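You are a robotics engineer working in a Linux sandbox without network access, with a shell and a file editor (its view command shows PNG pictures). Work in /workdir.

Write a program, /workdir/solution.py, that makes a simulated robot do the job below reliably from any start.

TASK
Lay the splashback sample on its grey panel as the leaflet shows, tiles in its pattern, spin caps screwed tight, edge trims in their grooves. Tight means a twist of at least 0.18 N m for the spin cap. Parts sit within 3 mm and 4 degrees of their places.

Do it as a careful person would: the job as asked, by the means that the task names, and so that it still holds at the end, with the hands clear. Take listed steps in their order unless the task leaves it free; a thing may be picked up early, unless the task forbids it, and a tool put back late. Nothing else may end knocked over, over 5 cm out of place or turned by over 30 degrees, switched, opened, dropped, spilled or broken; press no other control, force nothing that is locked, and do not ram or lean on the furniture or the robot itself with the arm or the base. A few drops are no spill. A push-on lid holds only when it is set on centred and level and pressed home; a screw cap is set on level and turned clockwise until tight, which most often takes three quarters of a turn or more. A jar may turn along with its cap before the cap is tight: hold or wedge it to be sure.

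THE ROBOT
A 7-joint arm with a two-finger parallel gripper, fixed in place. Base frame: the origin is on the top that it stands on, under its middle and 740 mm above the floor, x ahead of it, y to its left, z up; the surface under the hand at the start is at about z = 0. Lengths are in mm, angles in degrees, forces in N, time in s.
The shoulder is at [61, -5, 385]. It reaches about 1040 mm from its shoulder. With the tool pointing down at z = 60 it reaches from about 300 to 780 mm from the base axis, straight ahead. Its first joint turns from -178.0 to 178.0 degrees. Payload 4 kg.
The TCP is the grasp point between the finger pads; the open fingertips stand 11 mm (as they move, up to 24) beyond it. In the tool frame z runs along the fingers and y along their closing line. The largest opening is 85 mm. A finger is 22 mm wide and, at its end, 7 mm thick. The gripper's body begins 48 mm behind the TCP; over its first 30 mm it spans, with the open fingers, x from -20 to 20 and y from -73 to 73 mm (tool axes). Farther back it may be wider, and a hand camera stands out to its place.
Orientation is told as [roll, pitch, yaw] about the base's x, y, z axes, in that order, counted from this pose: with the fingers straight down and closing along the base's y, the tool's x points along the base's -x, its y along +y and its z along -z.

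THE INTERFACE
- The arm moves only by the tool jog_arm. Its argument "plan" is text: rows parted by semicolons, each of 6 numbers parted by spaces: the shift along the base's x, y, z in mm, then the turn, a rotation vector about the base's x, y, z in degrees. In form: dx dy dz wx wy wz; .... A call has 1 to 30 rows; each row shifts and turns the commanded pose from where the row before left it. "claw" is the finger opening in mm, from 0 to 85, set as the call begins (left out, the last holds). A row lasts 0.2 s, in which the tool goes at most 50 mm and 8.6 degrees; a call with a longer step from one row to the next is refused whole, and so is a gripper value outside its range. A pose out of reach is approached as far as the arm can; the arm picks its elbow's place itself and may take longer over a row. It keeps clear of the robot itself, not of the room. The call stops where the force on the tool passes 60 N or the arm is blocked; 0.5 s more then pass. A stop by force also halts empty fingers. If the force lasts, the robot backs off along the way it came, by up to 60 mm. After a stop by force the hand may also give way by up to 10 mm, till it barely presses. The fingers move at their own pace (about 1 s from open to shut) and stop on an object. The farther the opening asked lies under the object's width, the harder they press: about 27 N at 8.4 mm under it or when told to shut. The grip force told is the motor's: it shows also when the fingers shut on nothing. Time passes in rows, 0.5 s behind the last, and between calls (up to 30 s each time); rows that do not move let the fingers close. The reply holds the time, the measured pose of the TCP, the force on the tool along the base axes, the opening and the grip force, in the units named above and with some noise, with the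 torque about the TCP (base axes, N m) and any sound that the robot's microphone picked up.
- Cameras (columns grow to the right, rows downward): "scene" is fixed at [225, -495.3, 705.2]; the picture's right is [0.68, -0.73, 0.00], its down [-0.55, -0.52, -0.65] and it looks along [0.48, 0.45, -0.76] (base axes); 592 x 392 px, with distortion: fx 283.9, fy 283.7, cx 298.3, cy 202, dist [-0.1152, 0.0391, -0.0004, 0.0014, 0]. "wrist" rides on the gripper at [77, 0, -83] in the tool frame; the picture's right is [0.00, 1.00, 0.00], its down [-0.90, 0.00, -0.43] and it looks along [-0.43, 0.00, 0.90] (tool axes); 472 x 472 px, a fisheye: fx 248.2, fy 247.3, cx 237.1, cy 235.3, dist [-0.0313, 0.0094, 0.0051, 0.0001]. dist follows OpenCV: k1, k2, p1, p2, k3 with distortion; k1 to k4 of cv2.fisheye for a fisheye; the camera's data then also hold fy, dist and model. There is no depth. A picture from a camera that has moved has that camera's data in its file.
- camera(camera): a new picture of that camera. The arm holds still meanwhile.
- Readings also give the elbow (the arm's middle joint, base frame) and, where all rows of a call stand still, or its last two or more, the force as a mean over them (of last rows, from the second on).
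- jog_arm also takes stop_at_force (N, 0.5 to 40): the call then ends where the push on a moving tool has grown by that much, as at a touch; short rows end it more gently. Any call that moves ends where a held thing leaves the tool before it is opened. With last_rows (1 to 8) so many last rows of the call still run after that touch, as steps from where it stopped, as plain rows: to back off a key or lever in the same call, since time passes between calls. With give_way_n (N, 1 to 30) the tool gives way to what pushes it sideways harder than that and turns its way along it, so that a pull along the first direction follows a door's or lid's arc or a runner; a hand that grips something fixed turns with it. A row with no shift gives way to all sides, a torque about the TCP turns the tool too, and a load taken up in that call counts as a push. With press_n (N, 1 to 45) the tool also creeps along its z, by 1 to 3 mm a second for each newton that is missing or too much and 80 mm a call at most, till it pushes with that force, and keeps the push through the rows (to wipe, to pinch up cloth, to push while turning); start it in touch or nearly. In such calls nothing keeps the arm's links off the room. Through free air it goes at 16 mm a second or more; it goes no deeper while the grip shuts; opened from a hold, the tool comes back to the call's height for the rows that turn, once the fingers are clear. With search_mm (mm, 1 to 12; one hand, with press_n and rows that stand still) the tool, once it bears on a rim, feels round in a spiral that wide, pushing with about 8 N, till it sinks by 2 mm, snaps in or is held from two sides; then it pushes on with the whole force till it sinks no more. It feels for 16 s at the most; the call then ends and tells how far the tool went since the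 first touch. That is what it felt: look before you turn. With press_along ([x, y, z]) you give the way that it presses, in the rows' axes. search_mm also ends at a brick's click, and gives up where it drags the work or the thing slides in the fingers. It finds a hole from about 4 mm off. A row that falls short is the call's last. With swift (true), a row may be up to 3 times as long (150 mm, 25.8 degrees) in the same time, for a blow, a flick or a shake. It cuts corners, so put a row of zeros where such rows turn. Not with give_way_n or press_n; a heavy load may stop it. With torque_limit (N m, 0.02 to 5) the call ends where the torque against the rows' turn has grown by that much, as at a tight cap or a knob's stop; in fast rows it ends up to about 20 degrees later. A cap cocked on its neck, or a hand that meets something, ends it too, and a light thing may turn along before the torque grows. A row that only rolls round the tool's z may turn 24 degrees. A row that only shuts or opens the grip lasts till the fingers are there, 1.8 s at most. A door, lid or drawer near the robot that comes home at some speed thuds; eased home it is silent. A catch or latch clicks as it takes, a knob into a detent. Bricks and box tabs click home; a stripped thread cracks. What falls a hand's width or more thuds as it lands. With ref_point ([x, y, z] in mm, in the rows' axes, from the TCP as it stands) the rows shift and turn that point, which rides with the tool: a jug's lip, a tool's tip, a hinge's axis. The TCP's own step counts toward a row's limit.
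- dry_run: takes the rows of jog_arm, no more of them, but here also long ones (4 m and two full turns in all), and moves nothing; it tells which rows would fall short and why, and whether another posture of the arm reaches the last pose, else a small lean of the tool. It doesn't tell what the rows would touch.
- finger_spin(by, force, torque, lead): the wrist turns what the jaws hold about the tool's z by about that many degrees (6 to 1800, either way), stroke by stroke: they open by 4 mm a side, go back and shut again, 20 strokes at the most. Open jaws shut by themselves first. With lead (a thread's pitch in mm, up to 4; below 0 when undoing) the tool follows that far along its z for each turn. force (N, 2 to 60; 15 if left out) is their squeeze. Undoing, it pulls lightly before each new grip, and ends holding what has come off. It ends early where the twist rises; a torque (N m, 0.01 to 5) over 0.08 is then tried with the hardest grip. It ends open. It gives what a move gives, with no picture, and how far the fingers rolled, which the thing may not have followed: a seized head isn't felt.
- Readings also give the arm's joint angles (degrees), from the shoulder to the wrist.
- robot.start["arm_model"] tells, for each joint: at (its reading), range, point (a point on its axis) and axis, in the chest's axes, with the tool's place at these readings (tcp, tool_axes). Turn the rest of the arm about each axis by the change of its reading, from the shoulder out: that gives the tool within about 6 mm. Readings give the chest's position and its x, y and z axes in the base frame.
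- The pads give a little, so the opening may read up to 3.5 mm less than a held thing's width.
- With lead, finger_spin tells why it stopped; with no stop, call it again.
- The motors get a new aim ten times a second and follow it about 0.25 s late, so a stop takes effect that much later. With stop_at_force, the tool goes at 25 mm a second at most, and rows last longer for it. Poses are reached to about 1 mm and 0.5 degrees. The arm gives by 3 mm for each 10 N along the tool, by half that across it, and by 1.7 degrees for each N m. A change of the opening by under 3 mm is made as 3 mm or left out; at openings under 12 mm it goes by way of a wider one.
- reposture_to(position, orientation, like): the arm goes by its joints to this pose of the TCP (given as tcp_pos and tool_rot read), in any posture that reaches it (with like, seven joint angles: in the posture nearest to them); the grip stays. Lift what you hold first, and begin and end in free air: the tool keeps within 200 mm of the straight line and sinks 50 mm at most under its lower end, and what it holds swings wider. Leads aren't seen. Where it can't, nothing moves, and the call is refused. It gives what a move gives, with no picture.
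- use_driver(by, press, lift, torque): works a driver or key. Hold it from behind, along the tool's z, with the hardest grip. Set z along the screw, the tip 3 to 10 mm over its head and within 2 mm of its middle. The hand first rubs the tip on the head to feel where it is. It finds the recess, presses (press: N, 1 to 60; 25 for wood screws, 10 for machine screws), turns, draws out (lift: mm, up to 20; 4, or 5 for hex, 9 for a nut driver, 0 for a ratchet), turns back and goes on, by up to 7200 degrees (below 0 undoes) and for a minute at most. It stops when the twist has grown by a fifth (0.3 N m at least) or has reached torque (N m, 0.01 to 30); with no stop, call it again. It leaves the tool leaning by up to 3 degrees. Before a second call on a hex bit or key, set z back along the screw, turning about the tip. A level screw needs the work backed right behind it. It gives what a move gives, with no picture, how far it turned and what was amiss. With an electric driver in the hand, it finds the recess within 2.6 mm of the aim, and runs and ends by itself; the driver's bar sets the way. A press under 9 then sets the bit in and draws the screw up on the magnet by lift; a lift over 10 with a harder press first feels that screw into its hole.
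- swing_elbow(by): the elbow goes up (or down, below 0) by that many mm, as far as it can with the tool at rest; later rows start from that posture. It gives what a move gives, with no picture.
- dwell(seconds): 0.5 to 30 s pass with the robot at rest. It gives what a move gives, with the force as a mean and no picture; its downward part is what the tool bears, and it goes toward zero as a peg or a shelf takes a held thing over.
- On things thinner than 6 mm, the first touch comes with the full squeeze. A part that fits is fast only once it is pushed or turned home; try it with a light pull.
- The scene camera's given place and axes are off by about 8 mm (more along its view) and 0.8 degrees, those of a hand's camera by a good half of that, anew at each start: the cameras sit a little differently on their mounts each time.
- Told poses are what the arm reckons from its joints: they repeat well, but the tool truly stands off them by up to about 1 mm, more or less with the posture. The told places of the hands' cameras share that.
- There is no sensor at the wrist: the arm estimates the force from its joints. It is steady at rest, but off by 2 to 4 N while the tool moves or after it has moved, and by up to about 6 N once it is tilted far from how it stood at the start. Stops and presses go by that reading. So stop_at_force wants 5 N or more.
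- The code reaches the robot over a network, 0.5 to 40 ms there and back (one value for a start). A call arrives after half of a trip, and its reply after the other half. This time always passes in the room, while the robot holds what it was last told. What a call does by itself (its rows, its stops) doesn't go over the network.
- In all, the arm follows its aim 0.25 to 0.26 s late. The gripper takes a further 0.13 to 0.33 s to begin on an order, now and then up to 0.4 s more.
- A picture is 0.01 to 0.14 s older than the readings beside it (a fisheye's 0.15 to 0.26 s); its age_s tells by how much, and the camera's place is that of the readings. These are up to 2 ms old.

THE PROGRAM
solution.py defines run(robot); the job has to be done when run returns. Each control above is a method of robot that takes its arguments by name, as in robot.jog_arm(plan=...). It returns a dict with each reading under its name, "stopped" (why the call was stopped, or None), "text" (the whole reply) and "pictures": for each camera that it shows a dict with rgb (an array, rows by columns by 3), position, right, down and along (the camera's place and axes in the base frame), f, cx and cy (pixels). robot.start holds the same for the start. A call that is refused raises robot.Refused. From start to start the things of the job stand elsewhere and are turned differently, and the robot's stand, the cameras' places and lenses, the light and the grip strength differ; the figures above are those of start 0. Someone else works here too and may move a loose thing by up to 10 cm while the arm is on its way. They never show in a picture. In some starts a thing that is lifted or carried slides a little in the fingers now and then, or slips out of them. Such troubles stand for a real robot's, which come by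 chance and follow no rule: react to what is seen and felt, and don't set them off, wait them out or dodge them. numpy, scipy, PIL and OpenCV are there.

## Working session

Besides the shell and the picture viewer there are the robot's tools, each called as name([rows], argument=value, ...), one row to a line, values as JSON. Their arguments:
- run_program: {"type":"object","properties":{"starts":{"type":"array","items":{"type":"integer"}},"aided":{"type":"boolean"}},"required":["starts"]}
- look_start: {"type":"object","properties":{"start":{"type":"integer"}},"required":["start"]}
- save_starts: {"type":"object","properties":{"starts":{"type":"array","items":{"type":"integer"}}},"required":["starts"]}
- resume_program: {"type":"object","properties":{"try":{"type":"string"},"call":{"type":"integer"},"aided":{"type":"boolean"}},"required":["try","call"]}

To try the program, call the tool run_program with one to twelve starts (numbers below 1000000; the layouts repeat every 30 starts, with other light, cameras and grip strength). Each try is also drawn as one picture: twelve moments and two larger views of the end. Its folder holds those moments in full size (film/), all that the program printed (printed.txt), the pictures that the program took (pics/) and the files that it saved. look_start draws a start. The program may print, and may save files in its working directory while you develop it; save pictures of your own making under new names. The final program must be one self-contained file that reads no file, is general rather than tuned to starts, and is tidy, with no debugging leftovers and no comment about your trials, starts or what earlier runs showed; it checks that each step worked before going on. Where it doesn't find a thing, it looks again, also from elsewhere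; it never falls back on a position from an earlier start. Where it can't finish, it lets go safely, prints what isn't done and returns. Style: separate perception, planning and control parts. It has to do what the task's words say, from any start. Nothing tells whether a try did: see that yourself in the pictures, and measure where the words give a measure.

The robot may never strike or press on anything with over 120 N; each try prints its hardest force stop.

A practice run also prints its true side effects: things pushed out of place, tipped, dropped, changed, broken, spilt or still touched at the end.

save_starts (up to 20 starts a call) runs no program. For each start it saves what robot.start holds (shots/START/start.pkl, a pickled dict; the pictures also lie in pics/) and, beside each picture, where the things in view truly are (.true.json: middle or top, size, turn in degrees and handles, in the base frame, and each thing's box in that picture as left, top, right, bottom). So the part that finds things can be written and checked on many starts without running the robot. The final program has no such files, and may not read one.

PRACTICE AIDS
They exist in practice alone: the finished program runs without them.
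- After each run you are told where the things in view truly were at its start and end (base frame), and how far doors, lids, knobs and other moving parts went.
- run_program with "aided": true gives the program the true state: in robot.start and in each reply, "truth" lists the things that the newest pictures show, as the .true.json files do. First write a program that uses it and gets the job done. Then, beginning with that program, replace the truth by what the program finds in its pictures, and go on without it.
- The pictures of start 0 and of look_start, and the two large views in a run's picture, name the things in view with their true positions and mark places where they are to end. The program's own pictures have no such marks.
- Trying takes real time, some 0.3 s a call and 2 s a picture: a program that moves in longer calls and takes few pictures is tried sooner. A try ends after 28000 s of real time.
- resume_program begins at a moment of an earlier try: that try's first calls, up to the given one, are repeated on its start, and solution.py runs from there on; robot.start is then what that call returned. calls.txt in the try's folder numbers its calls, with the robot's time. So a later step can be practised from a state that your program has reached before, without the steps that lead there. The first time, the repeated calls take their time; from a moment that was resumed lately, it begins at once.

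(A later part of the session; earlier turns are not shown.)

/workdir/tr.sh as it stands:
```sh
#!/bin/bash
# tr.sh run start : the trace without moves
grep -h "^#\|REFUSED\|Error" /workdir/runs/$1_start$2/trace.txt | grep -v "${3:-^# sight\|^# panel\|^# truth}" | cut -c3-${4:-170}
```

run_program(starts=[6,8,9,20,21,25,26,28,27,1,5,24], aided=true)

```text
start 6: the program ran to its end; ended at 1189 s after 737 calls; force stops 0; side effects: none; picture: runs/016_start6/film.png
truly, at the start (base frame, mm): cement backer panel middle [317.0, 165.0, 12.0], turned -89.0 degrees; green splashback tile middle [170.0, 571.0, 10.0], turned -4.0 degrees; cream splashback tile middle [270.0, 500.0, 14.0], turned -1.0 degrees; blue splashback tile middle [250.0, 409.0, 14.0], turned 17.0 degrees; cream splashback tile middle [383.0, 499.0, 14.0], turned -1.0 degrees; blue splashback tile middle [383.0, 416.0, 14.0], turned -1.0 degrees; green splashback tile middle [384.0, 582.0, 14.0], turned -1.0 degrees; blue splashback tile middle [496.0, 415.0, 14.0], turned -1.0 degrees; green splashback tile middle [547.0, 618.0, 13.0], turned -73.0 degrees; cream splashback tile middle [496.0, 498.0, 14.0], turned -1.0 degrees; spacer post middle [251.0, -145.0, 31.0], turned -87.0 degrees; spacer post middle [304.0, -191.0, 31.0], turned 63.0 degrees; spacer post middle [358.0, -115.0, 31.0], turned 70.0 degrees; spacer post middle [523.0, -262.0, 31.0], turned -173.0 degrees; short edge trim middle [544.0, -135.0, 21.0], turned 173.0 degrees; short edge trim middle [423.0, -181.0, 23.0], turned 3.0 degrees
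truly, at the end (base frame, mm): cement backer panel middle [317.0, 165.0, 12.0], turned -89.0 degrees; green splashback tile middle [318.0, 61.0, 29.0], turned 90.0 degrees; cream splashback tile middle [130.0, 445.0, 5.0], turned -92.0 degrees; blue splashback tile middle [316.0, 165.0, 29.0], turned -89.0 degrees; cream splashback tile middle [316.0, 269.0, 29.0], turned -89.0 degrees; blue splashback tile middle [294.0, -178.0, 17.0], turned -90.0 degrees; green splashback tile middle [371.0, 166.0, 29.0], turned -89.0 degrees; blue splashback tile middle [370.0, 269.0, 29.0], turned -90.0 degrees; green splashback tile middle [547.0, 618.0, 13.0], turned -73.0 degrees; cream splashback tile middle [496.0, 498.0, 14.0], turned -1.0 degrees; spacer post middle [290.0, 112.0, 40.0], turned 1.0 degrees; spacer post middle [289.0, 217.0, 40.0], turned -179.0 degrees; spacer post middle [344.0, 113.0, 40.0], turned 91.0 degrees; spacer post middle [343.0, 217.0, 40.0], turned -89.0 degrees; short edge trim middle [544.0, -134.0, 21.0], turned 173.0 degrees; short edge trim middle [423.0, -181.0, 23.0], turned 3.0 degrees
middle left tile: dropped on purpose
middle right tile: the tile cannot be put down as it is held
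far centre tile: dropped on purpose
The sample is laid.

start 8: the program ran to its end; ended at 675 s after 413 calls; force stops 0; side effects: none; picture: runs/016_start8/film.png
truly, at the start (base frame, mm): cement backer panel middle [301.0, -55.0, 12.0], turned -132.0 degrees; green splashback tile middle [548.0, 309.0, 14.0], turned -13.0 degrees; cream splashback tile middle [386.0, 263.0, 5.0], turned 18.0 degrees; blue splashback tile middle [441.0, 141.0, 14.0], turned -45.0 degrees; cream splashback tile middle [547.0, 161.0, 14.0], turned -51.0 degrees; blue splashback tile middle [521.0, 62.0, 14.0], turned -45.0 degrees; green splashback tile middle [629.0, 215.0, 14.0], turned 156.0 degrees; blue splashback tile middle [601.0, -18.0, 14.0], turned -45.0 degrees; green splashback tile middle [718.0, 99.0, 14.0], turned -45.0 degrees; cream splashback tile middle [660.0, 40.0, 14.0], turned -45.0 degrees; spacer post middle [125.0, -162.0, 10.0], turned -67.0 degrees; spacer post middle [158.0, -360.0, 31.0], turned -8.0 degrees; spacer post middle [239.0, -426.0, 31.0], turned 128.0 degrees; spacer post middle [217.0, -312.0, 31.0], turned 113.0 degrees; short edge trim middle [33.0, -359.0, 23.0], turned -45.0 degrees; short edge trim middle [137.0, -397.0, 23.0], turned -45.0 degrees
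truly, at the end (base frame, mm): cement backer panel middle [301.0, -55.0, 12.0], turned -132.0 degrees; green splashback tile middle [548.0, 309.0, 14.0], turned -13.0 degrees; cream splashback tile middle [386.0, 263.0, 5.0], turned 18.0 degrees; blue splashback tile middle [441.0, 141.0, 14.0], turned -45.0 degrees; cream splashback tile middle [547.0, 161.0, 14.0], turned -51.0 degrees; blue splashback tile middle [521.0, 62.0, 14.0], turned -45.0 degrees; green splashback tile middle [629.0, 215.0, 14.0], turned 156.0 degrees; blue splashback tile middle [601.0, -18.0, 14.0], turned -45.0 degrees; green splashback tile middle [718.0, 99.0, 14.0], turned -45.0 degrees; cream splashback tile middle [660.0, 40.0, 14.0], turned -45.0 degrees; spacer post middle [118.0, -156.0, 10.0], turned -73.0 degrees; spacer post middle [316.0, 1.0, 40.0], turned 48.0 degrees; spacer post middle [287.0, -112.0, 40.0], turned 48.0 degrees; spacer post middle [356.0, -34.0, 40.0], turned 138.0 degrees; short edge trim middle [33.0, -359.0, 23.0], turned -45.0 degrees; short edge trim middle [137.0, -397.0, 23.0], turned -45.0 degrees
far left post: the fingers did not shut on the post
far left post: the fingers did not shut on the post
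near right post: no post was found that can be taken
near right post: no post was found that can be taken
near right post: no post was found that can be taken
near right post: no post was found that can be taken
near right post: no post was found that can be taken
near right post: no post was found that can be taken
near right post: no post was found that can be taken
near right post: no post was found that can be taken
near right post: no post was found that can be taken
near right post: no post was found that can be taken
Giving up too many tries
Not done: near right post, long trim, left trim, right trim.

start 9: the program ran to its end; ended at 529 s after 338 calls; force stops 0; side effects: none; picture: runs/016_start9/film.png
truly, at the start (base frame, mm): cement backer panel middle [376.0, 40.0, 12.0], turned -34.0 degrees; green splashback tile middle [-26.0, 334.0, 10.0], turned -54.0 degrees; cream splashback tile middle [118.0, 252.0, 14.0], turned 45.0 degrees; blue splashback tile middle [177.0, 194.0, 14.0], turned 45.0 degrees; cream splashback tile middle [198.0, 332.0, 14.0], turned 45.0 degrees; blue splashback tile middle [257.0, 274.0, 14.0], turned 45.0 degrees; green splashback tile middle [99.0, 380.0, 14.0], turned -165.0 degrees; blue splashback tile middle [337.0, 353.0, 14.0], turned 45.0 degrees; green splashback tile middle [201.0, 486.0, 14.0], turned -49.0 degrees; cream splashback tile middle [278.0, 412.0, 14.0], turned 45.0 degrees; spacer post middle [540.0, -170.0, 31.0], turned 12.0 degrees; spacer post middle [671.0, -87.0, 31.0], turned -127.0 degrees; spacer post middle [620.0, -188.0, 31.0], turned 35.0 degrees; spacer post middle [735.0, 60.0, 25.0], turned -122.0 degrees; short edge trim middle [666.0, -207.0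, 23.0], turned 45.0 degrees; short edge trim middle [704.0, -103.0, 23.0], turned 45.0 degrees
truly, at the end (base frame, mm): cement backer panel middle [376.0, 40.0, 12.0], turned -34.0 degrees; green splashback tile middle [-26.0, 334.0, 10.0], turned -54.0 degrees; cream splashback tile middle [118.0, 252.0, 14.0], turned 45.0 degrees; blue splashback tile middle [177.0, 194.0, 14.0], turned 45.0 degrees; cream splashback tile middle [198.0, 332.0, 14.0], turned 45.0 degrees; blue splashback tile middle [257.0, 274.0, 14.0], turned 45.0 degrees; green splashback tile middle [99.0, 380.0, 14.0], turned -165.0 degrees; blue splashback tile middle [337.0, 353.0, 14.0], turned 45.0 degrees; green splashback tile middle [201.0, 486.0, 14.0], turned -49.0 degrees; cream splashback tile middle [278.0, 412.0, 14.0], turned 45.0 degrees; spacer post middle [434.0, 33.0, 40.0], turned 56.0 degrees; spacer post middle [348.0, 91.0, 40.0], turned -124.0 degrees; spacer post middle [318.0, 46.0, 40.0], turned 146.0 degrees; spacer post middle [734.0, 61.0, 25.0], turned -103.0 degrees; short edge trim middle [666.0, -207.0, 23.0], turned 45.0 degrees; short edge trim middle [704.0, -103.0, 23.0], turned 45.0 degrees
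near right post: the fingers did not shut on the post
near right post: no post was found that can be taken
near right post: no post was found that can be taken
near right post: no post was found that can be taken
near right post: no post was found that can be taken
near right post: no post was found that can be taken
near right post: no post was found that can be taken
near right post: no post was found that can be taken
near right post: no post was found that can be taken
near right post: no post was found that can be taken
Giving up too many tries
Not done: near right post, long trim, left trim, right trim.

start 20: the program ran to its end; ended at 835 s after 498 calls; force stops 0; side effects: none; picture: runs/016_start20/film.png
truly, at the start (base frame, mm): cement backer panel middle [335.0, 165.0, 12.0], turned -90.0 degrees; green splashback tile middle [213.0, 577.0, 14.0], turned 10.0 degrees; cream splashback tile middle [271.0, 509.0, 14.0], turned 5.0 degrees; blue splashback tile middle [227.0, 420.0, 14.0], turned 5.0 degrees; cream splashback tile middle [384.0, 518.0, 14.0], turned 5.0 degrees; blue splashback tile middle [391.0, 435.0, 14.0], turned 5.0 degrees; green splashback tile middle [377.0, 601.0, 14.0], turned 5.0 degrees; blue splashback tile middle [503.0, 445.0, 14.0], turned 5.0 degrees; green splashback tile middle [490.0, 610.0, 14.0], turned 5.0 degrees; cream splashback tile middle [496.0, 527.0, 14.0], turned 5.0 degrees; spacer post middle [165.0, -74.0, 10.0], turned 105.0 degrees; spacer post middle [305.0, -132.0, 31.0], turned -171.0 degrees; spacer post middle [384.0, -129.0, 31.0], turned -72.0 degrees; spacer post middle [402.0, -65.0, 31.0], turned 117.0 degrees; short edge trim middle [252.0, -187.0, 15.0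], turned -7.0 degrees; short edge trim middle [425.0, -171.0, 23.0], turned 0.0 degrees
truly, at the end (base frame, mm): cement backer panel middle [335.0, 165.0, 12.0], turned -90.0 degrees; green splashback tile middle [213.0, 577.0, 14.0], turned 10.0 degrees; cream splashback tile middle [271.0, 509.0, 14.0], turned 5.0 degrees; blue splashback tile middle [227.0, 420.0, 14.0], turned 5.0 degrees; cream splashback tile middle [384.0, 518.0, 14.0], turned 5.0 degrees; blue splashback tile middle [391.0, 435.0, 14.0], turned 5.0 degrees; green splashback tile middle [377.0, 601.0, 14.0], turned 5.0 degrees; blue splashback tile middle [503.0, 445.0, 14.0], turned 5.0 degrees; green splashback tile middle [490.0, 610.0, 14.0], turned 5.0 degrees; cream splashback tile middle [496.0, 527.0, 14.0], turned 5.0 degrees; spacer post middle [309.0, 113.0, 40.0], turned 89.0 degrees; spacer post middle [308.0, 217.0, 40.0], turned -90.0 degrees; spacer post middle [362.0, 217.0, 40.0], turned 0.0 degrees; spacer post middle [362.0, 114.0, 40.0], turned 180.0 degrees; short edge trim middle [334.0, 4.0, 32.0], turned 0.0 degrees; short edge trim middle [334.0, 325.0, 32.0], turned 0.0 degrees
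right trim: the short trim cannot be taken as planned
The sample is laid.

start 21: the program ran to its end; ended at 932 s after 564 calls; force stops 0; side effects: none; picture: runs/016_start21/film.png
truly, at the start (base frame, mm): cement backer panel middle [308.0, 176.0, 12.0], turned -85.0 degrees; green splashback tile middle [262.0, 578.0, 14.0], turned 0.0 degrees; cream splashback tile middle [262.0, 495.0, 14.0], turned 0.0 degrees; blue splashback tile middle [262.0, 412.0, 14.0], turned 0.0 degrees; cream splashback tile middle [375.0, 495.0, 14.0], turned 0.0 degrees; blue splashback tile middle [375.0, 412.0, 14.0], turned 0.0 degrees; green splashback tile middle [390.0, 617.0, 13.0], turned 141.0 degrees; blue splashback tile middle [488.0, 412.0, 14.0], turned 0.0 degrees; green splashback tile middle [554.0, 595.0, 11.0], turned -83.0 degrees; cream splashback tile middle [488.0, 495.0, 14.0], turned 0.0 degrees; spacer post middle [250.0, -76.0, 31.0], turned 46.0 degrees; spacer post middle [384.0, -98.0, 31.0], turned 10.0 degrees; spacer post middle [376.0, -17.0, 10.0], turned -53.0 degrees; spacer post middle [586.0, -104.0, 10.0], turned 34.0 degrees; short edge trim middle [443.0, -236.0, 15.0], turned 4.0 degrees; short edge trim middle [425.0, -171.0, 23.0], turned 0.0 degrees
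truly, at the end (base frame, mm): cement backer panel middle [308.0, 176.0, 12.0], turned -85.0 degrees; green splashback tile middle [262.0, 578.0, 14.0], turned 0.0 degrees; cream splashback tile middle [262.0, 495.0, 14.0], turned 0.0 degrees; blue splashback tile middle [262.0, 412.0, 14.0], turned 0.0 degrees; cream splashback tile middle [375.0, 495.0, 14.0], turned 0.0 degrees; blue splashback tile middle [375.0, 412.0, 14.0], turned 0.0 degrees; green splashback tile middle [390.0, 617.0, 13.0], turned 141.0 degrees; blue splashback tile middle [488.0, 412.0, 14.0], turned 0.0 degrees; cream splashback tile middle [488.0, 495.0, 14.0], turned 0.0 degrees; spacer post middle [339.0, 127.0, 40.0], turned 95.0 degrees; spacer post middle [330.0, 230.0, 40.0], turned 95.0 degrees; spacer post middle [286.0, 122.0, 40.0], turned -175.0 degrees; spacer post middle [277.0, 225.0, 40.0], turned -85.0 degrees; short edge trim middle [321.0, 16.0, 32.0], turned 5.0 degrees; short edge trim middle [293.0, 335.0, 32.0], turned 5.0 degrees; long edge trim middle [393.0, 183.0, 32.0], turned -85.0 degrees
long trim: the trim does not meet the panel
The sample is laid.

start 25: the program ran to its end; ended at 1641 s after 880 calls; force stops 0; side effects: none; picture: runs/016_start25/film.png
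truly, at the start (base frame, mm): cement backer panel middle [295.0, 175.0, 12.0], turned -93.0 degrees; green splashback tile middle [72.0, 490.0, 5.0], turned -95.0 degrees; cream splashback tile middle [212.0, 495.0, 14.0], turned 0.0 degrees; blue splashback tile middle [212.0, 412.0, 14.0], turned 0.0 degrees; cream splashback tile middle [325.0, 495.0, 14.0], turned 0.0 degrees; blue splashback tile middle [325.0, 412.0, 14.0], turned 0.0 degrees; green splashback tile middle [325.0, 578.0, 14.0], turned 0.0 degrees; blue splashback tile middle [438.0, 412.0, 14.0], turned 0.0 degrees; green splashback tile middle [448.0, 623.0, 12.0], turned 64.0 degrees; cream splashback tile middle [438.0, 495.0, 14.0], turned 0.0 degrees; spacer post middle [205.0, -125.0, 31.0], turned -90.0 degrees; spacer post middle [416.0, -52.0, 31.0], turned -169.0 degrees; spacer post middle [433.0, -114.0, 31.0], turned 174.0 degrees; spacer post middle [537.0, -198.0, 10.0], turned -156.0 degrees; short edge trim middle [211.0, -178.0, 15.0], turned -16.0 degrees; short edge trim middle [375.0, -171.0, 23.0], turned 0.0 degrees
truly, at the end (base frame, mm): cement backer panel middle [295.0, 176.0, 12.0], turned -93.0 degrees; green splashback tile middle [72.0, 490.0, 5.0], turned -95.0 degrees; cream splashback tile middle [212.0, 495.0, 14.0], turned 0.0 degrees; blue splashback tile middle [212.0, 412.0, 14.0], turned 0.0 degrees; cream splashback tile middle [325.0, 495.0, 14.0], turned 0.0 degrees; blue splashback tile middle [325.0, 412.0, 14.0], turned 0.0 degrees; green splashback tile middle [325.0, 578.0, 14.0], turned 0.0 degrees; blue splashback tile middle [438.0, 412.0, 14.0], turned 0.0 degrees; green splashback tile middle [448.0, 623.0, 12.0], turned 64.0 degrees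; cream splashback tile middle [438.0, 495.0, 14.0], turned 0.0 degrees; spacer post middle [272.0, 229.0, 40.0], turned -4.0 degrees; spacer post middle [325.0, 226.0, 40.0], turned -94.0 degrees; spacer post middle [319.0, 123.0, 40.0], turned -94.0 degrees; spacer post middle [266.0, 126.0, 40.0], turned -94.0 degrees; short edge trim middle [287.0, 18.0, 36.0], turned -5.0 degrees; short edge trim middle [304.0, 336.0, 32.0], turned -3.0 degrees
right trim: the part slipped out of the fingers
right trim: the short trim cannot be put down as it is held
right trim: the short trim is no longer where it was
right trim: the right trim does not go in
right trim: the part slipped out of the fingers
The sample is laid.

start 26: the program ran to its end; ended at 734 s after 468 calls; force stops 0; side effects: none; picture: runs/016_start26/film.png
truly, at the start (base frame, mm): cement backer panel middle [360.0, 43.0, 12.0], turned -43.0 degrees; green splashback tile middle [28.0, 298.0, 14.0], turned 120.0 degrees; cream splashback tile middle [118.0, 252.0, 14.0], turned 45.0 degrees; blue splashback tile middle [177.0, 194.0, 14.0], turned 45.0 degrees; cream splashback tile middle [198.0, 332.0, 14.0], turned 45.0 degrees; blue splashback tile middle [262.0, 291.0, 14.0], turned -119.0 degrees; green splashback tile middle [93.0, 392.0, 14.0], turned -96.0 degrees; blue splashback tile middle [373.0, 398.0, 14.0], turned 52.0 degrees; green splashback tile middle [173.0, 474.0, 14.0], turned -32.0 degrees; cream splashback tile middle [278.0, 412.0, 14.0], turned 45.0 degrees; spacer post middle [564.0, -198.0, 31.0], turned -49.0 degrees; spacer post middle [600.0, -5.0, 10.0], turned 51.0 degrees; spacer post middle [762.0, 8.0, 31.0], turned 58.0 degrees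; spacer post middle [823.0, -98.0, 31.0], turned -18.0 degrees; short edge trim middle [677.0, -223.0, 23.0], turned 41.0 degrees; short edge trim middle [723.0, -123.0, 23.0], turned 41.0 degrees
truly, at the end (base frame, mm): cement backer panel middle [360.0, 43.0, 12.0], turned -43.0 degrees; green splashback tile middle [28.0, 298.0, 14.0], turned 120.0 degrees; cream splashback tile middle [118.0, 252.0, 14.0], turned 45.0 degrees; blue splashback tile middle [177.0, 194.0, 14.0], turned 45.0 degrees; cream splashback tile middle [198.0, 332.0, 14.0], turned 45.0 degrees; blue splashback tile middle [262.0, 291.0, 14.0], turned -119.0 degrees; green splashback tile middle [93.0, 392.0, 14.0], turned -96.0 degrees; blue splashback tile middle [373.0, 398.0, 14.0], turned 52.0 degrees; green splashback tile middle [173.0, 474.0, 14.0], turned -32.0 degrees; cream splashback tile middle [278.0, 412.0, 14.0], turned 45.0 degrees; spacer post middle [341.0, 97.0, 40.0], turned -43.0 degrees; spacer post middle [380.0, -12.0, 40.0], turned -43.0 degrees; spacer post middle [417.0, 27.0, 40.0], turned 47.0 degrees; spacer post middle [305.0, 58.0, 40.0], turned 137.0 degrees; short edge trim middle [243.0, 152.0, 32.0], turned 47.0 degrees; short edge trim middle [477.0, -67.0, 32.0], turned 47.0 degrees
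near right post: the fingers did not shut on the post
near right post: the part slipped out of the fingers
near right post: the post is no longer where it was
The sample is laid.

start 28: the program ran to its end; ended at 1203 s after 666 calls; force stops 1, the hardest at 182 N; side effects: none; picture: runs/016_start28/film.png
truly, at the start (base frame, mm): cement backer panel middle [335.0, 115.0, 12.0], turned -90.0 degrees; green splashback tile middle [185.0, 534.0, 11.0], turned -1.0 degrees; cream splashback tile middle [225.0, 431.0, 14.0], turned 178.0 degrees; blue splashback tile middle [249.0, 339.0, 14.0], turned 10.0 degrees; cream splashback tile middle [375.0, 445.0, 14.0], turned 0.0 degrees; blue splashback tile middle [375.0, 362.0, 14.0], turned 0.0 degrees; green splashback tile middle [328.0, 571.0, 13.0], turned 105.0 degrees; blue splashback tile middle [488.0, 362.0, 14.0], turned 0.0 degrees; green splashback tile middle [490.0, 564.0, 13.0], turned 134.0 degrees; cream splashback tile middle [488.0, 445.0, 14.0], turned 0.0 degrees; spacer post middle [174.0, -36.0, 22.0], turned -12.0 degrees; spacer post middle [324.0, -89.0, 10.0], turned 153.0 degrees; spacer post middle [235.0, -225.0, 31.0], turned -180.0 degrees; spacer post middle [443.0, -116.0, 10.0], turned -24.0 degrees; short edge trim middle [290.0, -292.0, 23.0], turned -13.0 degrees; short edge trim middle [397.0, -269.0, 23.0], turned -13.0 degrees
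truly, at the end (base frame, mm): cement backer panel middle [335.0, 115.0, 12.0], turned -90.0 degrees; green splashback tile middle [185.0, 534.0, 11.0], turned -1.0 degrees; cream splashback tile middle [225.0, 431.0, 14.0], turned 178.0 degrees; blue splashback tile middle [249.0, 339.0, 14.0], turned 10.0 degrees; cream splashback tile middle [375.0, 445.0, 14.0], turned 0.0 degrees; blue splashback tile middle [375.0, 362.0, 14.0], turned 0.0 degrees; green splashback tile middle [328.0, 571.0, 13.0], turned 105.0 degrees; blue splashback tile middle [488.0, 362.0, 14.0], turned 0.0 degrees; green splashback tile middle [490.0, 564.0, 13.0], turned 134.0 degrees; cream splashback tile middle [488.0, 445.0, 14.0], turned 0.0 degrees; spacer post middle [362.0, 63.0, 40.0], turned 0.0 degrees; spacer post middle [309.0, 64.0, 40.0], turned 0.0 degrees; spacer post middle [362.0, 166.0, 40.0], turned -90.0 degrees; spacer post middle [308.0, 167.0, 40.0], turned 0.0 degrees; short edge trim middle [288.0, -292.0, 23.0], turned -13.0 degrees; short edge trim middle [397.0, -269.0, 23.0], turned -13.0 degrees
long trim: the long trim is no longer where it was
long trim: the fingers did not shut on the long trim
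long trim: the long trim is no longer where it was
long trim: the fingers did not shut on the long trim
long trim: the long trim is no longer where it was
long trim: the part slipped out of the fingers
long trim: the fingers did not shut on the long trim
long trim: no long trim was found that can be taken
Giving up too many tries
Not done: long trim, left trim, right trim.

start 27: the program ran to its end; ended at 480 s after 219 calls; force stops 0; side effects: none; picture: runs/016_start27/film.png
truly, at the start (base frame, mm): cement backer panel middle [332.0, 169.0, 12.0], turned -45.0 degrees; green splashback tile middle [-98.0, 405.0, 10.0], turned -9.0 degrees; cream splashback tile middle [47.0, 323.0, 14.0], turned 45.0 degrees; blue splashback tile middle [106.0, 264.0, 14.0], turned 45.0 degrees; cream splashback tile middle [127.0, 403.0, 14.0], turned 45.0 degrees; blue splashback tile middle [186.0, 344.0, 14.0], turned 45.0 degrees; green splashback tile middle [32.0, 442.0, 14.0], turned 102.0 degrees; blue splashback tile middle [266.0, 424.0, 14.0], turned 45.0 degrees; green splashback tile middle [114.0, 570.0, 12.0], turned 149.0 degrees; cream splashback tile middle [207.0, 483.0, 14.0], turned 45.0 degrees; spacer post middle [463.0, -126.0, 31.0], turned -126.0 degrees; spacer post middle [621.0, 80.0, 31.0], turned -86.0 degrees; spacer post middle [733.0, -19.0, 31.0], turned -48.0 degrees; spacer post middle [595.0, -15.0, 31.0], turned 7.0 degrees; short edge trim middle [611.0, -128.0, 23.0], turned 44.0 degrees; short edge trim middle [650.0, -25.0, 23.0], turned 44.0 degrees
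truly, at the end (base frame, mm): cement backer panel middle [332.0, 169.0, 12.0], turned -45.0 degrees; green splashback tile middle [-98.0, 405.0, 10.0], turned -9.0 degrees; cream splashback tile middle [47.0, 323.0, 14.0], turned 45.0 degrees; blue splashback tile middle [106.0, 264.0, 14.0], turned 45.0 degrees; cream splashback tile middle [127.0, 403.0, 14.0], turned 45.0 degrees; blue splashback tile middle [186.0, 344.0, 14.0], turned 45.0 degrees; green splashback tile middle [32.0, 442.0, 14.0], turned 102.0 degrees; blue splashback tile middle [266.0, 424.0, 14.0], turned 45.0 degrees; green splashback tile middle [114.0, 570.0, 12.0], turned 149.0 degrees; cream splashback tile middle [207.0, 483.0, 14.0], turned 45.0 degrees; spacer post middle [463.0, -126.0, 31.0], turned -126.0 degrees; spacer post middle [621.0, 80.0, 31.0], turned -86.0 degrees; spacer post middle [733.0, -19.0, 31.0], turned -48.0 degrees; spacer post middle [595.0, -15.0, 31.0], turned 7.0 degrees; short edge trim middle [611.0, -128.0, 23.0], turned 44.0 degrees; short edge trim middle [650.0, -25.0, 23.0], turned 44.0 degrees
long trim: no long trim was found that can be taken
long trim: no long trim was found that can be taken
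long trim: no long trim was found that can be taken
long trim: no long trim was found that can be taken
long trim: no long trim was found that can be taken
long trim: no long trim was found that can be taken
long trim: no long trim was found that can be taken
long trim: no long trim was found that can be taken
long trim: no long trim was found that can be taken
long trim: no long trim was found that can be taken
Giving up too many tries
Not done: long trim, left trim, right trim.

start 1: the program ran to its end; ended at 395 s after 214 calls; force stops 0; side effects: none; picture: runs/016_start1/film.png
truly, at the start (base frame, mm): cement backer panel middle [259.0, 126.0, 12.0], turned -90.0 degrees; green splashback tile middle [208.0, 592.0, 11.0], turned 76.0 degrees; cream splashback tile middle [212.0, 445.0, 14.0], turned 0.0 degrees; blue splashback tile middle [212.0, 362.0, 14.0], turned 0.0 degrees; cream splashback tile middle [325.0, 445.0, 14.0], turned 0.0 degrees; blue splashback tile middle [325.0, 362.0, 14.0], turned 0.0 degrees; green splashback tile middle [325.0, 528.0, 14.0], turned 0.0 degrees; blue splashback tile middle [438.0, 362.0, 14.0], turned 0.0 degrees; green splashback tile middle [444.0, 548.0, 14.0], turned 114.0 degrees; cream splashback tile middle [438.0, 445.0, 14.0], turned 0.0 degrees; spacer post middle [43.0, -148.0, 22.0], turned -1.0 degrees; spacer post middle [345.0, -141.0, 31.0], turned -98.0 degrees; spacer post middle [496.0, -159.0, 31.0], turned -98.0 degrees; spacer post middle [451.0, -184.0, 31.0], turned -87.0 degrees; short edge trim middle [220.0, -246.0, 21.0], turned -7.0 degrees; short edge trim middle [483.0, -251.0, 15.0], turned -171.0 degrees
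truly, at the end (base frame, mm): cement backer panel middle [259.0, 126.0, 12.0], turned -90.0 degrees; cream splashback tile middle [212.0, 445.0, 14.0], turned 0.0 degrees; blue splashback tile middle [212.0, 362.0, 14.0], turned 0.0 degrees; cream splashback tile middle [325.0, 445.0, 14.0], turned 0.0 degrees; blue splashback tile middle [325.0, 362.0, 14.0], turned 0.0 degrees; green splashback tile middle [325.0, 528.0, 14.0], turned 0.0 degrees; blue splashback tile middle [438.0, 362.0, 14.0], turned 0.0 degrees; green splashback tile middle [444.0, 548.0, 14.0], turned 114.0 degrees; cream splashback tile middle [438.0, 445.0, 14.0], turned 0.0 degrees; spacer post middle [97.0, -334.0, 22.0], turned -2.0 degrees; spacer post middle [345.0, -141.0, 31.0], turned -98.0 degrees; spacer post middle [496.0, -159.0, 31.0], turned -98.0 degrees; spacer post middle [451.0, -184.0, 31.0], turned -87.0 degrees; short edge trim middle [220.0, -246.0, 21.0], turned -7.0 degrees; short edge trim middle [483.0, -251.0, 15.0], turned -171.0 degrees; long edge trim middle [34.0, -216.0, 12.0], turned 38.0 degrees
long trim: no long trim was found that can be taken
long trim: no long trim was found that can be taken
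long trim: no long trim was found that can be taken
long trim: no long trim was found that can be taken
long trim: the long trim is no longer where it was
long trim: no long trim was found that can be taken
long trim: no long trim was found that can be taken
long trim: no long trim was found that can be taken
long trim: no long trim was found that can be taken
Giving up too many tries
Not done: long trim, left trim, right trim.

start 5: the program ran to its end; ended at 502 s after 320 calls; force stops 0; side effects: none; picture: runs/016_start5/film.png
truly, at the start (base frame, mm): cement backer panel middle [368.0, 175.0, 12.0], turned -89.0 degrees; green splashback tile middle [110.0, 576.0, 5.0], turned -59.0 degrees; cream splashback tile middle [271.0, 497.0, 14.0], turned 1.0 degrees; blue splashback tile middle [272.0, 414.0, 14.0], turned 1.0 degrees; cream splashback tile middle [384.0, 498.0, 14.0], turned 1.0 degrees; blue splashback tile middle [385.0, 415.0, 14.0], turned 1.0 degrees; green splashback tile middle [316.0, 591.0, 14.0], turned -78.0 degrees; blue splashback tile middle [498.0, 417.0, 14.0], turned 1.0 degrees; green splashback tile middle [496.0, 583.0, 14.0], turned 1.0 degrees; cream splashback tile middle [497.0, 500.0, 14.0], turned 1.0 degrees; spacer post middle [191.0, 35.0, 22.0], turned -104.0 degrees; spacer post middle [404.0, -219.0, 31.0], turned -149.0 degrees; spacer post middle [353.0, -128.0, 31.0], turned -145.0 degrees; spacer post middle [364.0, -61.0, 31.0], turned -140.0 degrees; short edge trim middle [539.0, -150.0, 12.0], turned 89.0 degrees; short edge trim middle [411.0, -175.0, 23.0], turned 1.0 degrees
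truly, at the end (base frame, mm): cement backer panel middle [368.0, 175.0, 12.0], turned -89.0 degrees; green splashback tile middle [110.0, 576.0, 5.0], turned -59.0 degrees; cream splashback tile middle [271.0, 497.0, 14.0], turned 1.0 degrees; blue splashback tile middle [272.0, 414.0, 14.0], turned 1.0 degrees; cream splashback tile middle [384.0, 498.0, 14.0], turned 1.0 degrees; blue splashback tile middle [385.0, 415.0, 14.0], turned 1.0 degrees; green splashback tile middle [316.0, 591.0, 14.0], turned -78.0 degrees; blue splashback tile middle [498.0, 417.0, 14.0], turned 1.0 degrees; green splashback tile middle [496.0, 583.0, 14.0], turned 1.0 degrees; cream splashback tile middle [497.0, 500.0, 14.0], turned 1.0 degrees; spacer post middle [191.0, 35.0, 22.0], turned -104.0 degrees; spacer post middle [404.0, -219.0, 31.0], turned -149.0 degrees; spacer post middle [353.0, -128.0, 31.0], turned -145.0 degrees; spacer post middle [364.0, -61.0, 31.0], turned -140.0 degrees; short edge trim middle [366.0, 335.0, 32.0], turned -179.0 degrees; short edge trim middle [369.0, 15.0, 32.0], turned 1.0 degrees
long trim: the post is no longer where it was
long trim: the trim does not meet the panel
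The sample is laid.

start 24: the program ran to its end; ended at 723 s after 416 calls; force stops 0; side effects: none; picture: runs/016_start24/film.png
truly, at the start (base frame, mm): cement backer panel middle [383.0, 64.0, 12.0], turned -49.0 degrees; green splashback tile middle [17.0, 255.0, 12.0], turned -140.0 degrees; cream splashback tile middle [-8.0, 361.0, 5.0], turned -141.0 degrees; blue splashback tile middle [177.0, 194.0, 14.0], turned 45.0 degrees; cream splashback tile middle [183.0, 333.0, 14.0], turned -129.0 degrees; blue splashback tile middle [257.0, 274.0, 14.0], turned 45.0 degrees; green splashback tile middle [139.0, 391.0, 14.0], turned 45.0 degrees; blue splashback tile middle [337.0, 353.0, 14.0], turned 45.0 degrees; green splashback tile middle [245.0, 516.0, 14.0], turned 47.0 degrees; cream splashback tile middle [278.0, 412.0, 14.0], turned 45.0 degrees; spacer post middle [572.0, -193.0, 31.0], turned -51.0 degrees; spacer post middle [634.0, -142.0, 31.0], turned -51.0 degrees; spacer post middle [635.0, -207.0, 31.0], turned 80.0 degrees; spacer post middle [724.0, -36.0, 31.0], turned 173.0 degrees; short edge trim middle [741.0, -140.0, 15.0], turned 39.0 degrees; short edge trim middle [733.0, -120.0, 23.0], turned 39.0 degrees
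truly, at the end (base frame, mm): cement backer panel middle [383.0, 64.0, 12.0], turned -49.0 degrees; green splashback tile middle [17.0, 255.0, 12.0], turned -140.0 degrees; cream splashback tile middle [-8.0, 361.0, 5.0], turned -141.0 degrees; blue splashback tile middle [177.0, 194.0, 14.0], turned 45.0 degrees; cream splashback tile middle [183.0, 333.0, 14.0], turned -129.0 degrees; blue splashback tile middle [257.0, 274.0, 14.0], turned 45.0 degrees; green splashback tile middle [139.0, 391.0, 14.0], turned 45.0 degrees; blue splashback tile middle [337.0, 353.0, 14.0], turned 45.0 degrees; green splashback tile middle [245.0, 516.0, 14.0], turned 47.0 degrees; cream splashback tile middle [278.0, 412.0, 14.0], turned 45.0 degrees; spacer post middle [588.0, -228.0, 31.0], turned -45.0 degrees; spacer post middle [645.0, -172.0, 31.0], turned -45.0 degrees; spacer post middle [652.0, -237.0, 31.0], turned 85.0 degrees; spacer post middle [725.0, -58.0, 31.0], turned 178.0 degrees; short edge trim middle [753.0, -163.0, 15.0], turned 47.0 degrees; short edge trim middle [277.0, 184.0, 32.0], turned 41.0 degrees
long trim: no long trim was found that can be taken
long trim: no long trim was found that can be taken
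long trim: the trim does not meet the panel
right trim: the fingers did not shut on the short trim
right trim: no short trim was found that can be taken
right trim: no short trim was found that can be taken
right trim: no short trim was found that can be taken
right trim: no short trim was found that can be taken
right trim: no short trim was found that can be taken
right trim: no short trim was found that can be taken
right trim: no short trim was found that can be taken
right trim: no short trim was found that can be taken
right trim: no short trim was found that can be taken
Giving up too many tries
Not done: right trim.
```

```bash
cd /workdir; ./tr.sh 016 28 | awk '/===== long trim/{f=1} f' | head -70; grep -n "stopped\|force on\|blocked" runs/016_start28/trace.txt | grep -v "stop_at_force" | cut -c1-420 | head
```

```text
===== long trim 326
dragged short trim [-10.89 -48.8    0.  ] [ 283.71 -388.29   27.5 ]
after drag [(array([ 397.6, -268.3,   22.5]), 'T[397.0, -269.0, 23.0] y-13 t0'), (array([ 288.1, -290.9,   21.5]), 'T[288.0, -292.0, 23.0] y-13 t0')]
===== long trim 349
plan 2.14 slot 0.00 0.00 12
TROUBLE the long trim is no longer where it was
===== long trim 356
===== long trim 365
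dragged long trim [ -6.89 -24.03   0.  ] [ 209.34 -384.87    6.  ]
after drag [(array([ 211.3, -383.3,    6. ]), None)]
===== long trim 387
plan 23.99 park 44.00 46.00 25.00
pick long trim [ 211.47 -382.93    6.  ] 90.00 0.66 [ 0.21  0.41  0.    0.   -0.   -0.09] None
put down long trim [ 290.82 -204.3   159.  ] None
===== long trim 416
plan 7.93 slot 70.00 20.00 12
pick long trim [ 293.25 -199.35  159.  ] 90.00 0.66 [2.42 4.95 0.   0.   0.   0.  ] None
TROUBLE the fingers did not shut on the long trim
===== long trim 424
===== long trim 438
plan 9.43 slot 70.00 20.00 12
TROUBLE the long trim is no longer where it was
===== long trim 443
===== long trim 461
plan 25.01 park 44.00 46.00 25.00
pick long trim [ 118.34 -203.51    6.  ] 90.00 0.68 [ 5.27  4.07  0.    0.   -0.    0.88] None
put down long trim [ 465.89 -105.3   150.  ] None
===== long trim 493
plan 9.38 slot 70.00 20.00 12
pick long trim [ 465.89 -105.3   150.  ] 90.00 0.68 [0. 0. 0. 0. 0. 0.] None
TROUBLE the fingers did not shut on the long trim
===== long trim 504
===== long trim 525
plan 9.83 slot 70.00 20.00 12
TROUBLE the long trim is no longer where it was
===== long trim 530
===== long trim 549
plan 2.65 slot 0.00 0.00 12
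pick long trim [367.15 -18.49  36.5 ] 0.00 0.58 [-0.86 -0.02  0.   -0.    0.   -0.03] None
touch [ 0.1   0.26 -0.58 -0.13  0.07 -0.08] [429.15 115.62  24.  ] None
lowered 4.90 4.80 [-1.69 -1.98 -4.8   0.1   0.1  -0.01]
inserted [-1.53  1.97  4.73  0.08 -0.1  -0.16] None
touch [-0.14  0.13  0.13 -0.08 -0.1   0.08] [429.9  114.62  24.  ] None
TROUBLE the part slipped out of the fingers
===== long trim 597
===== long trim 615
plan 24.16 park 51.34 46.00 25.00
pick long trim [452.56 158.71  50.65] 57.13 0.70 [ 2.05 -5.07 -5.74  0.95 -0.07  0.66] None
TROUBLE the fingers did not shut on the long trim
===== long trim 626
===== long trim 645
TROUBLE no long trim was found that can be taken
===== long trim 645
GIVING UP too many tries
71:   82 jog_ 174.0 [364.0, 167.6, 64.2] [-0.9, -10.6, -134.5] F [-1.6, 2.6, 0.0] M 0.21 g 12.8 35.4  {'press_n': 12.0, 'search_mm': 3.0, 'press_along': [0, 0, -1]} stopped in row 2: it sank and bears again, or is held from two sides; the commanded pose is now the measured one   the tool went since the first touch: [0.3, -1.4, -4.5] stopped in row 2: it sank and bears again, or is held from two sides; the commanded p
440:   424 jog_ 754.0 [309.0, -172.0, 166.4] [0.6, -70.1, -121.0] F [-0.9, 4.6, 0.4] M 0.66 g 0.0 28.8  {'claw': 0.0} stopped in row 1: the held thing left the tool; the commanded pose is now the measured one   stopped in row 1: the held thing left the tool; the commanded pose is now the measured one
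```

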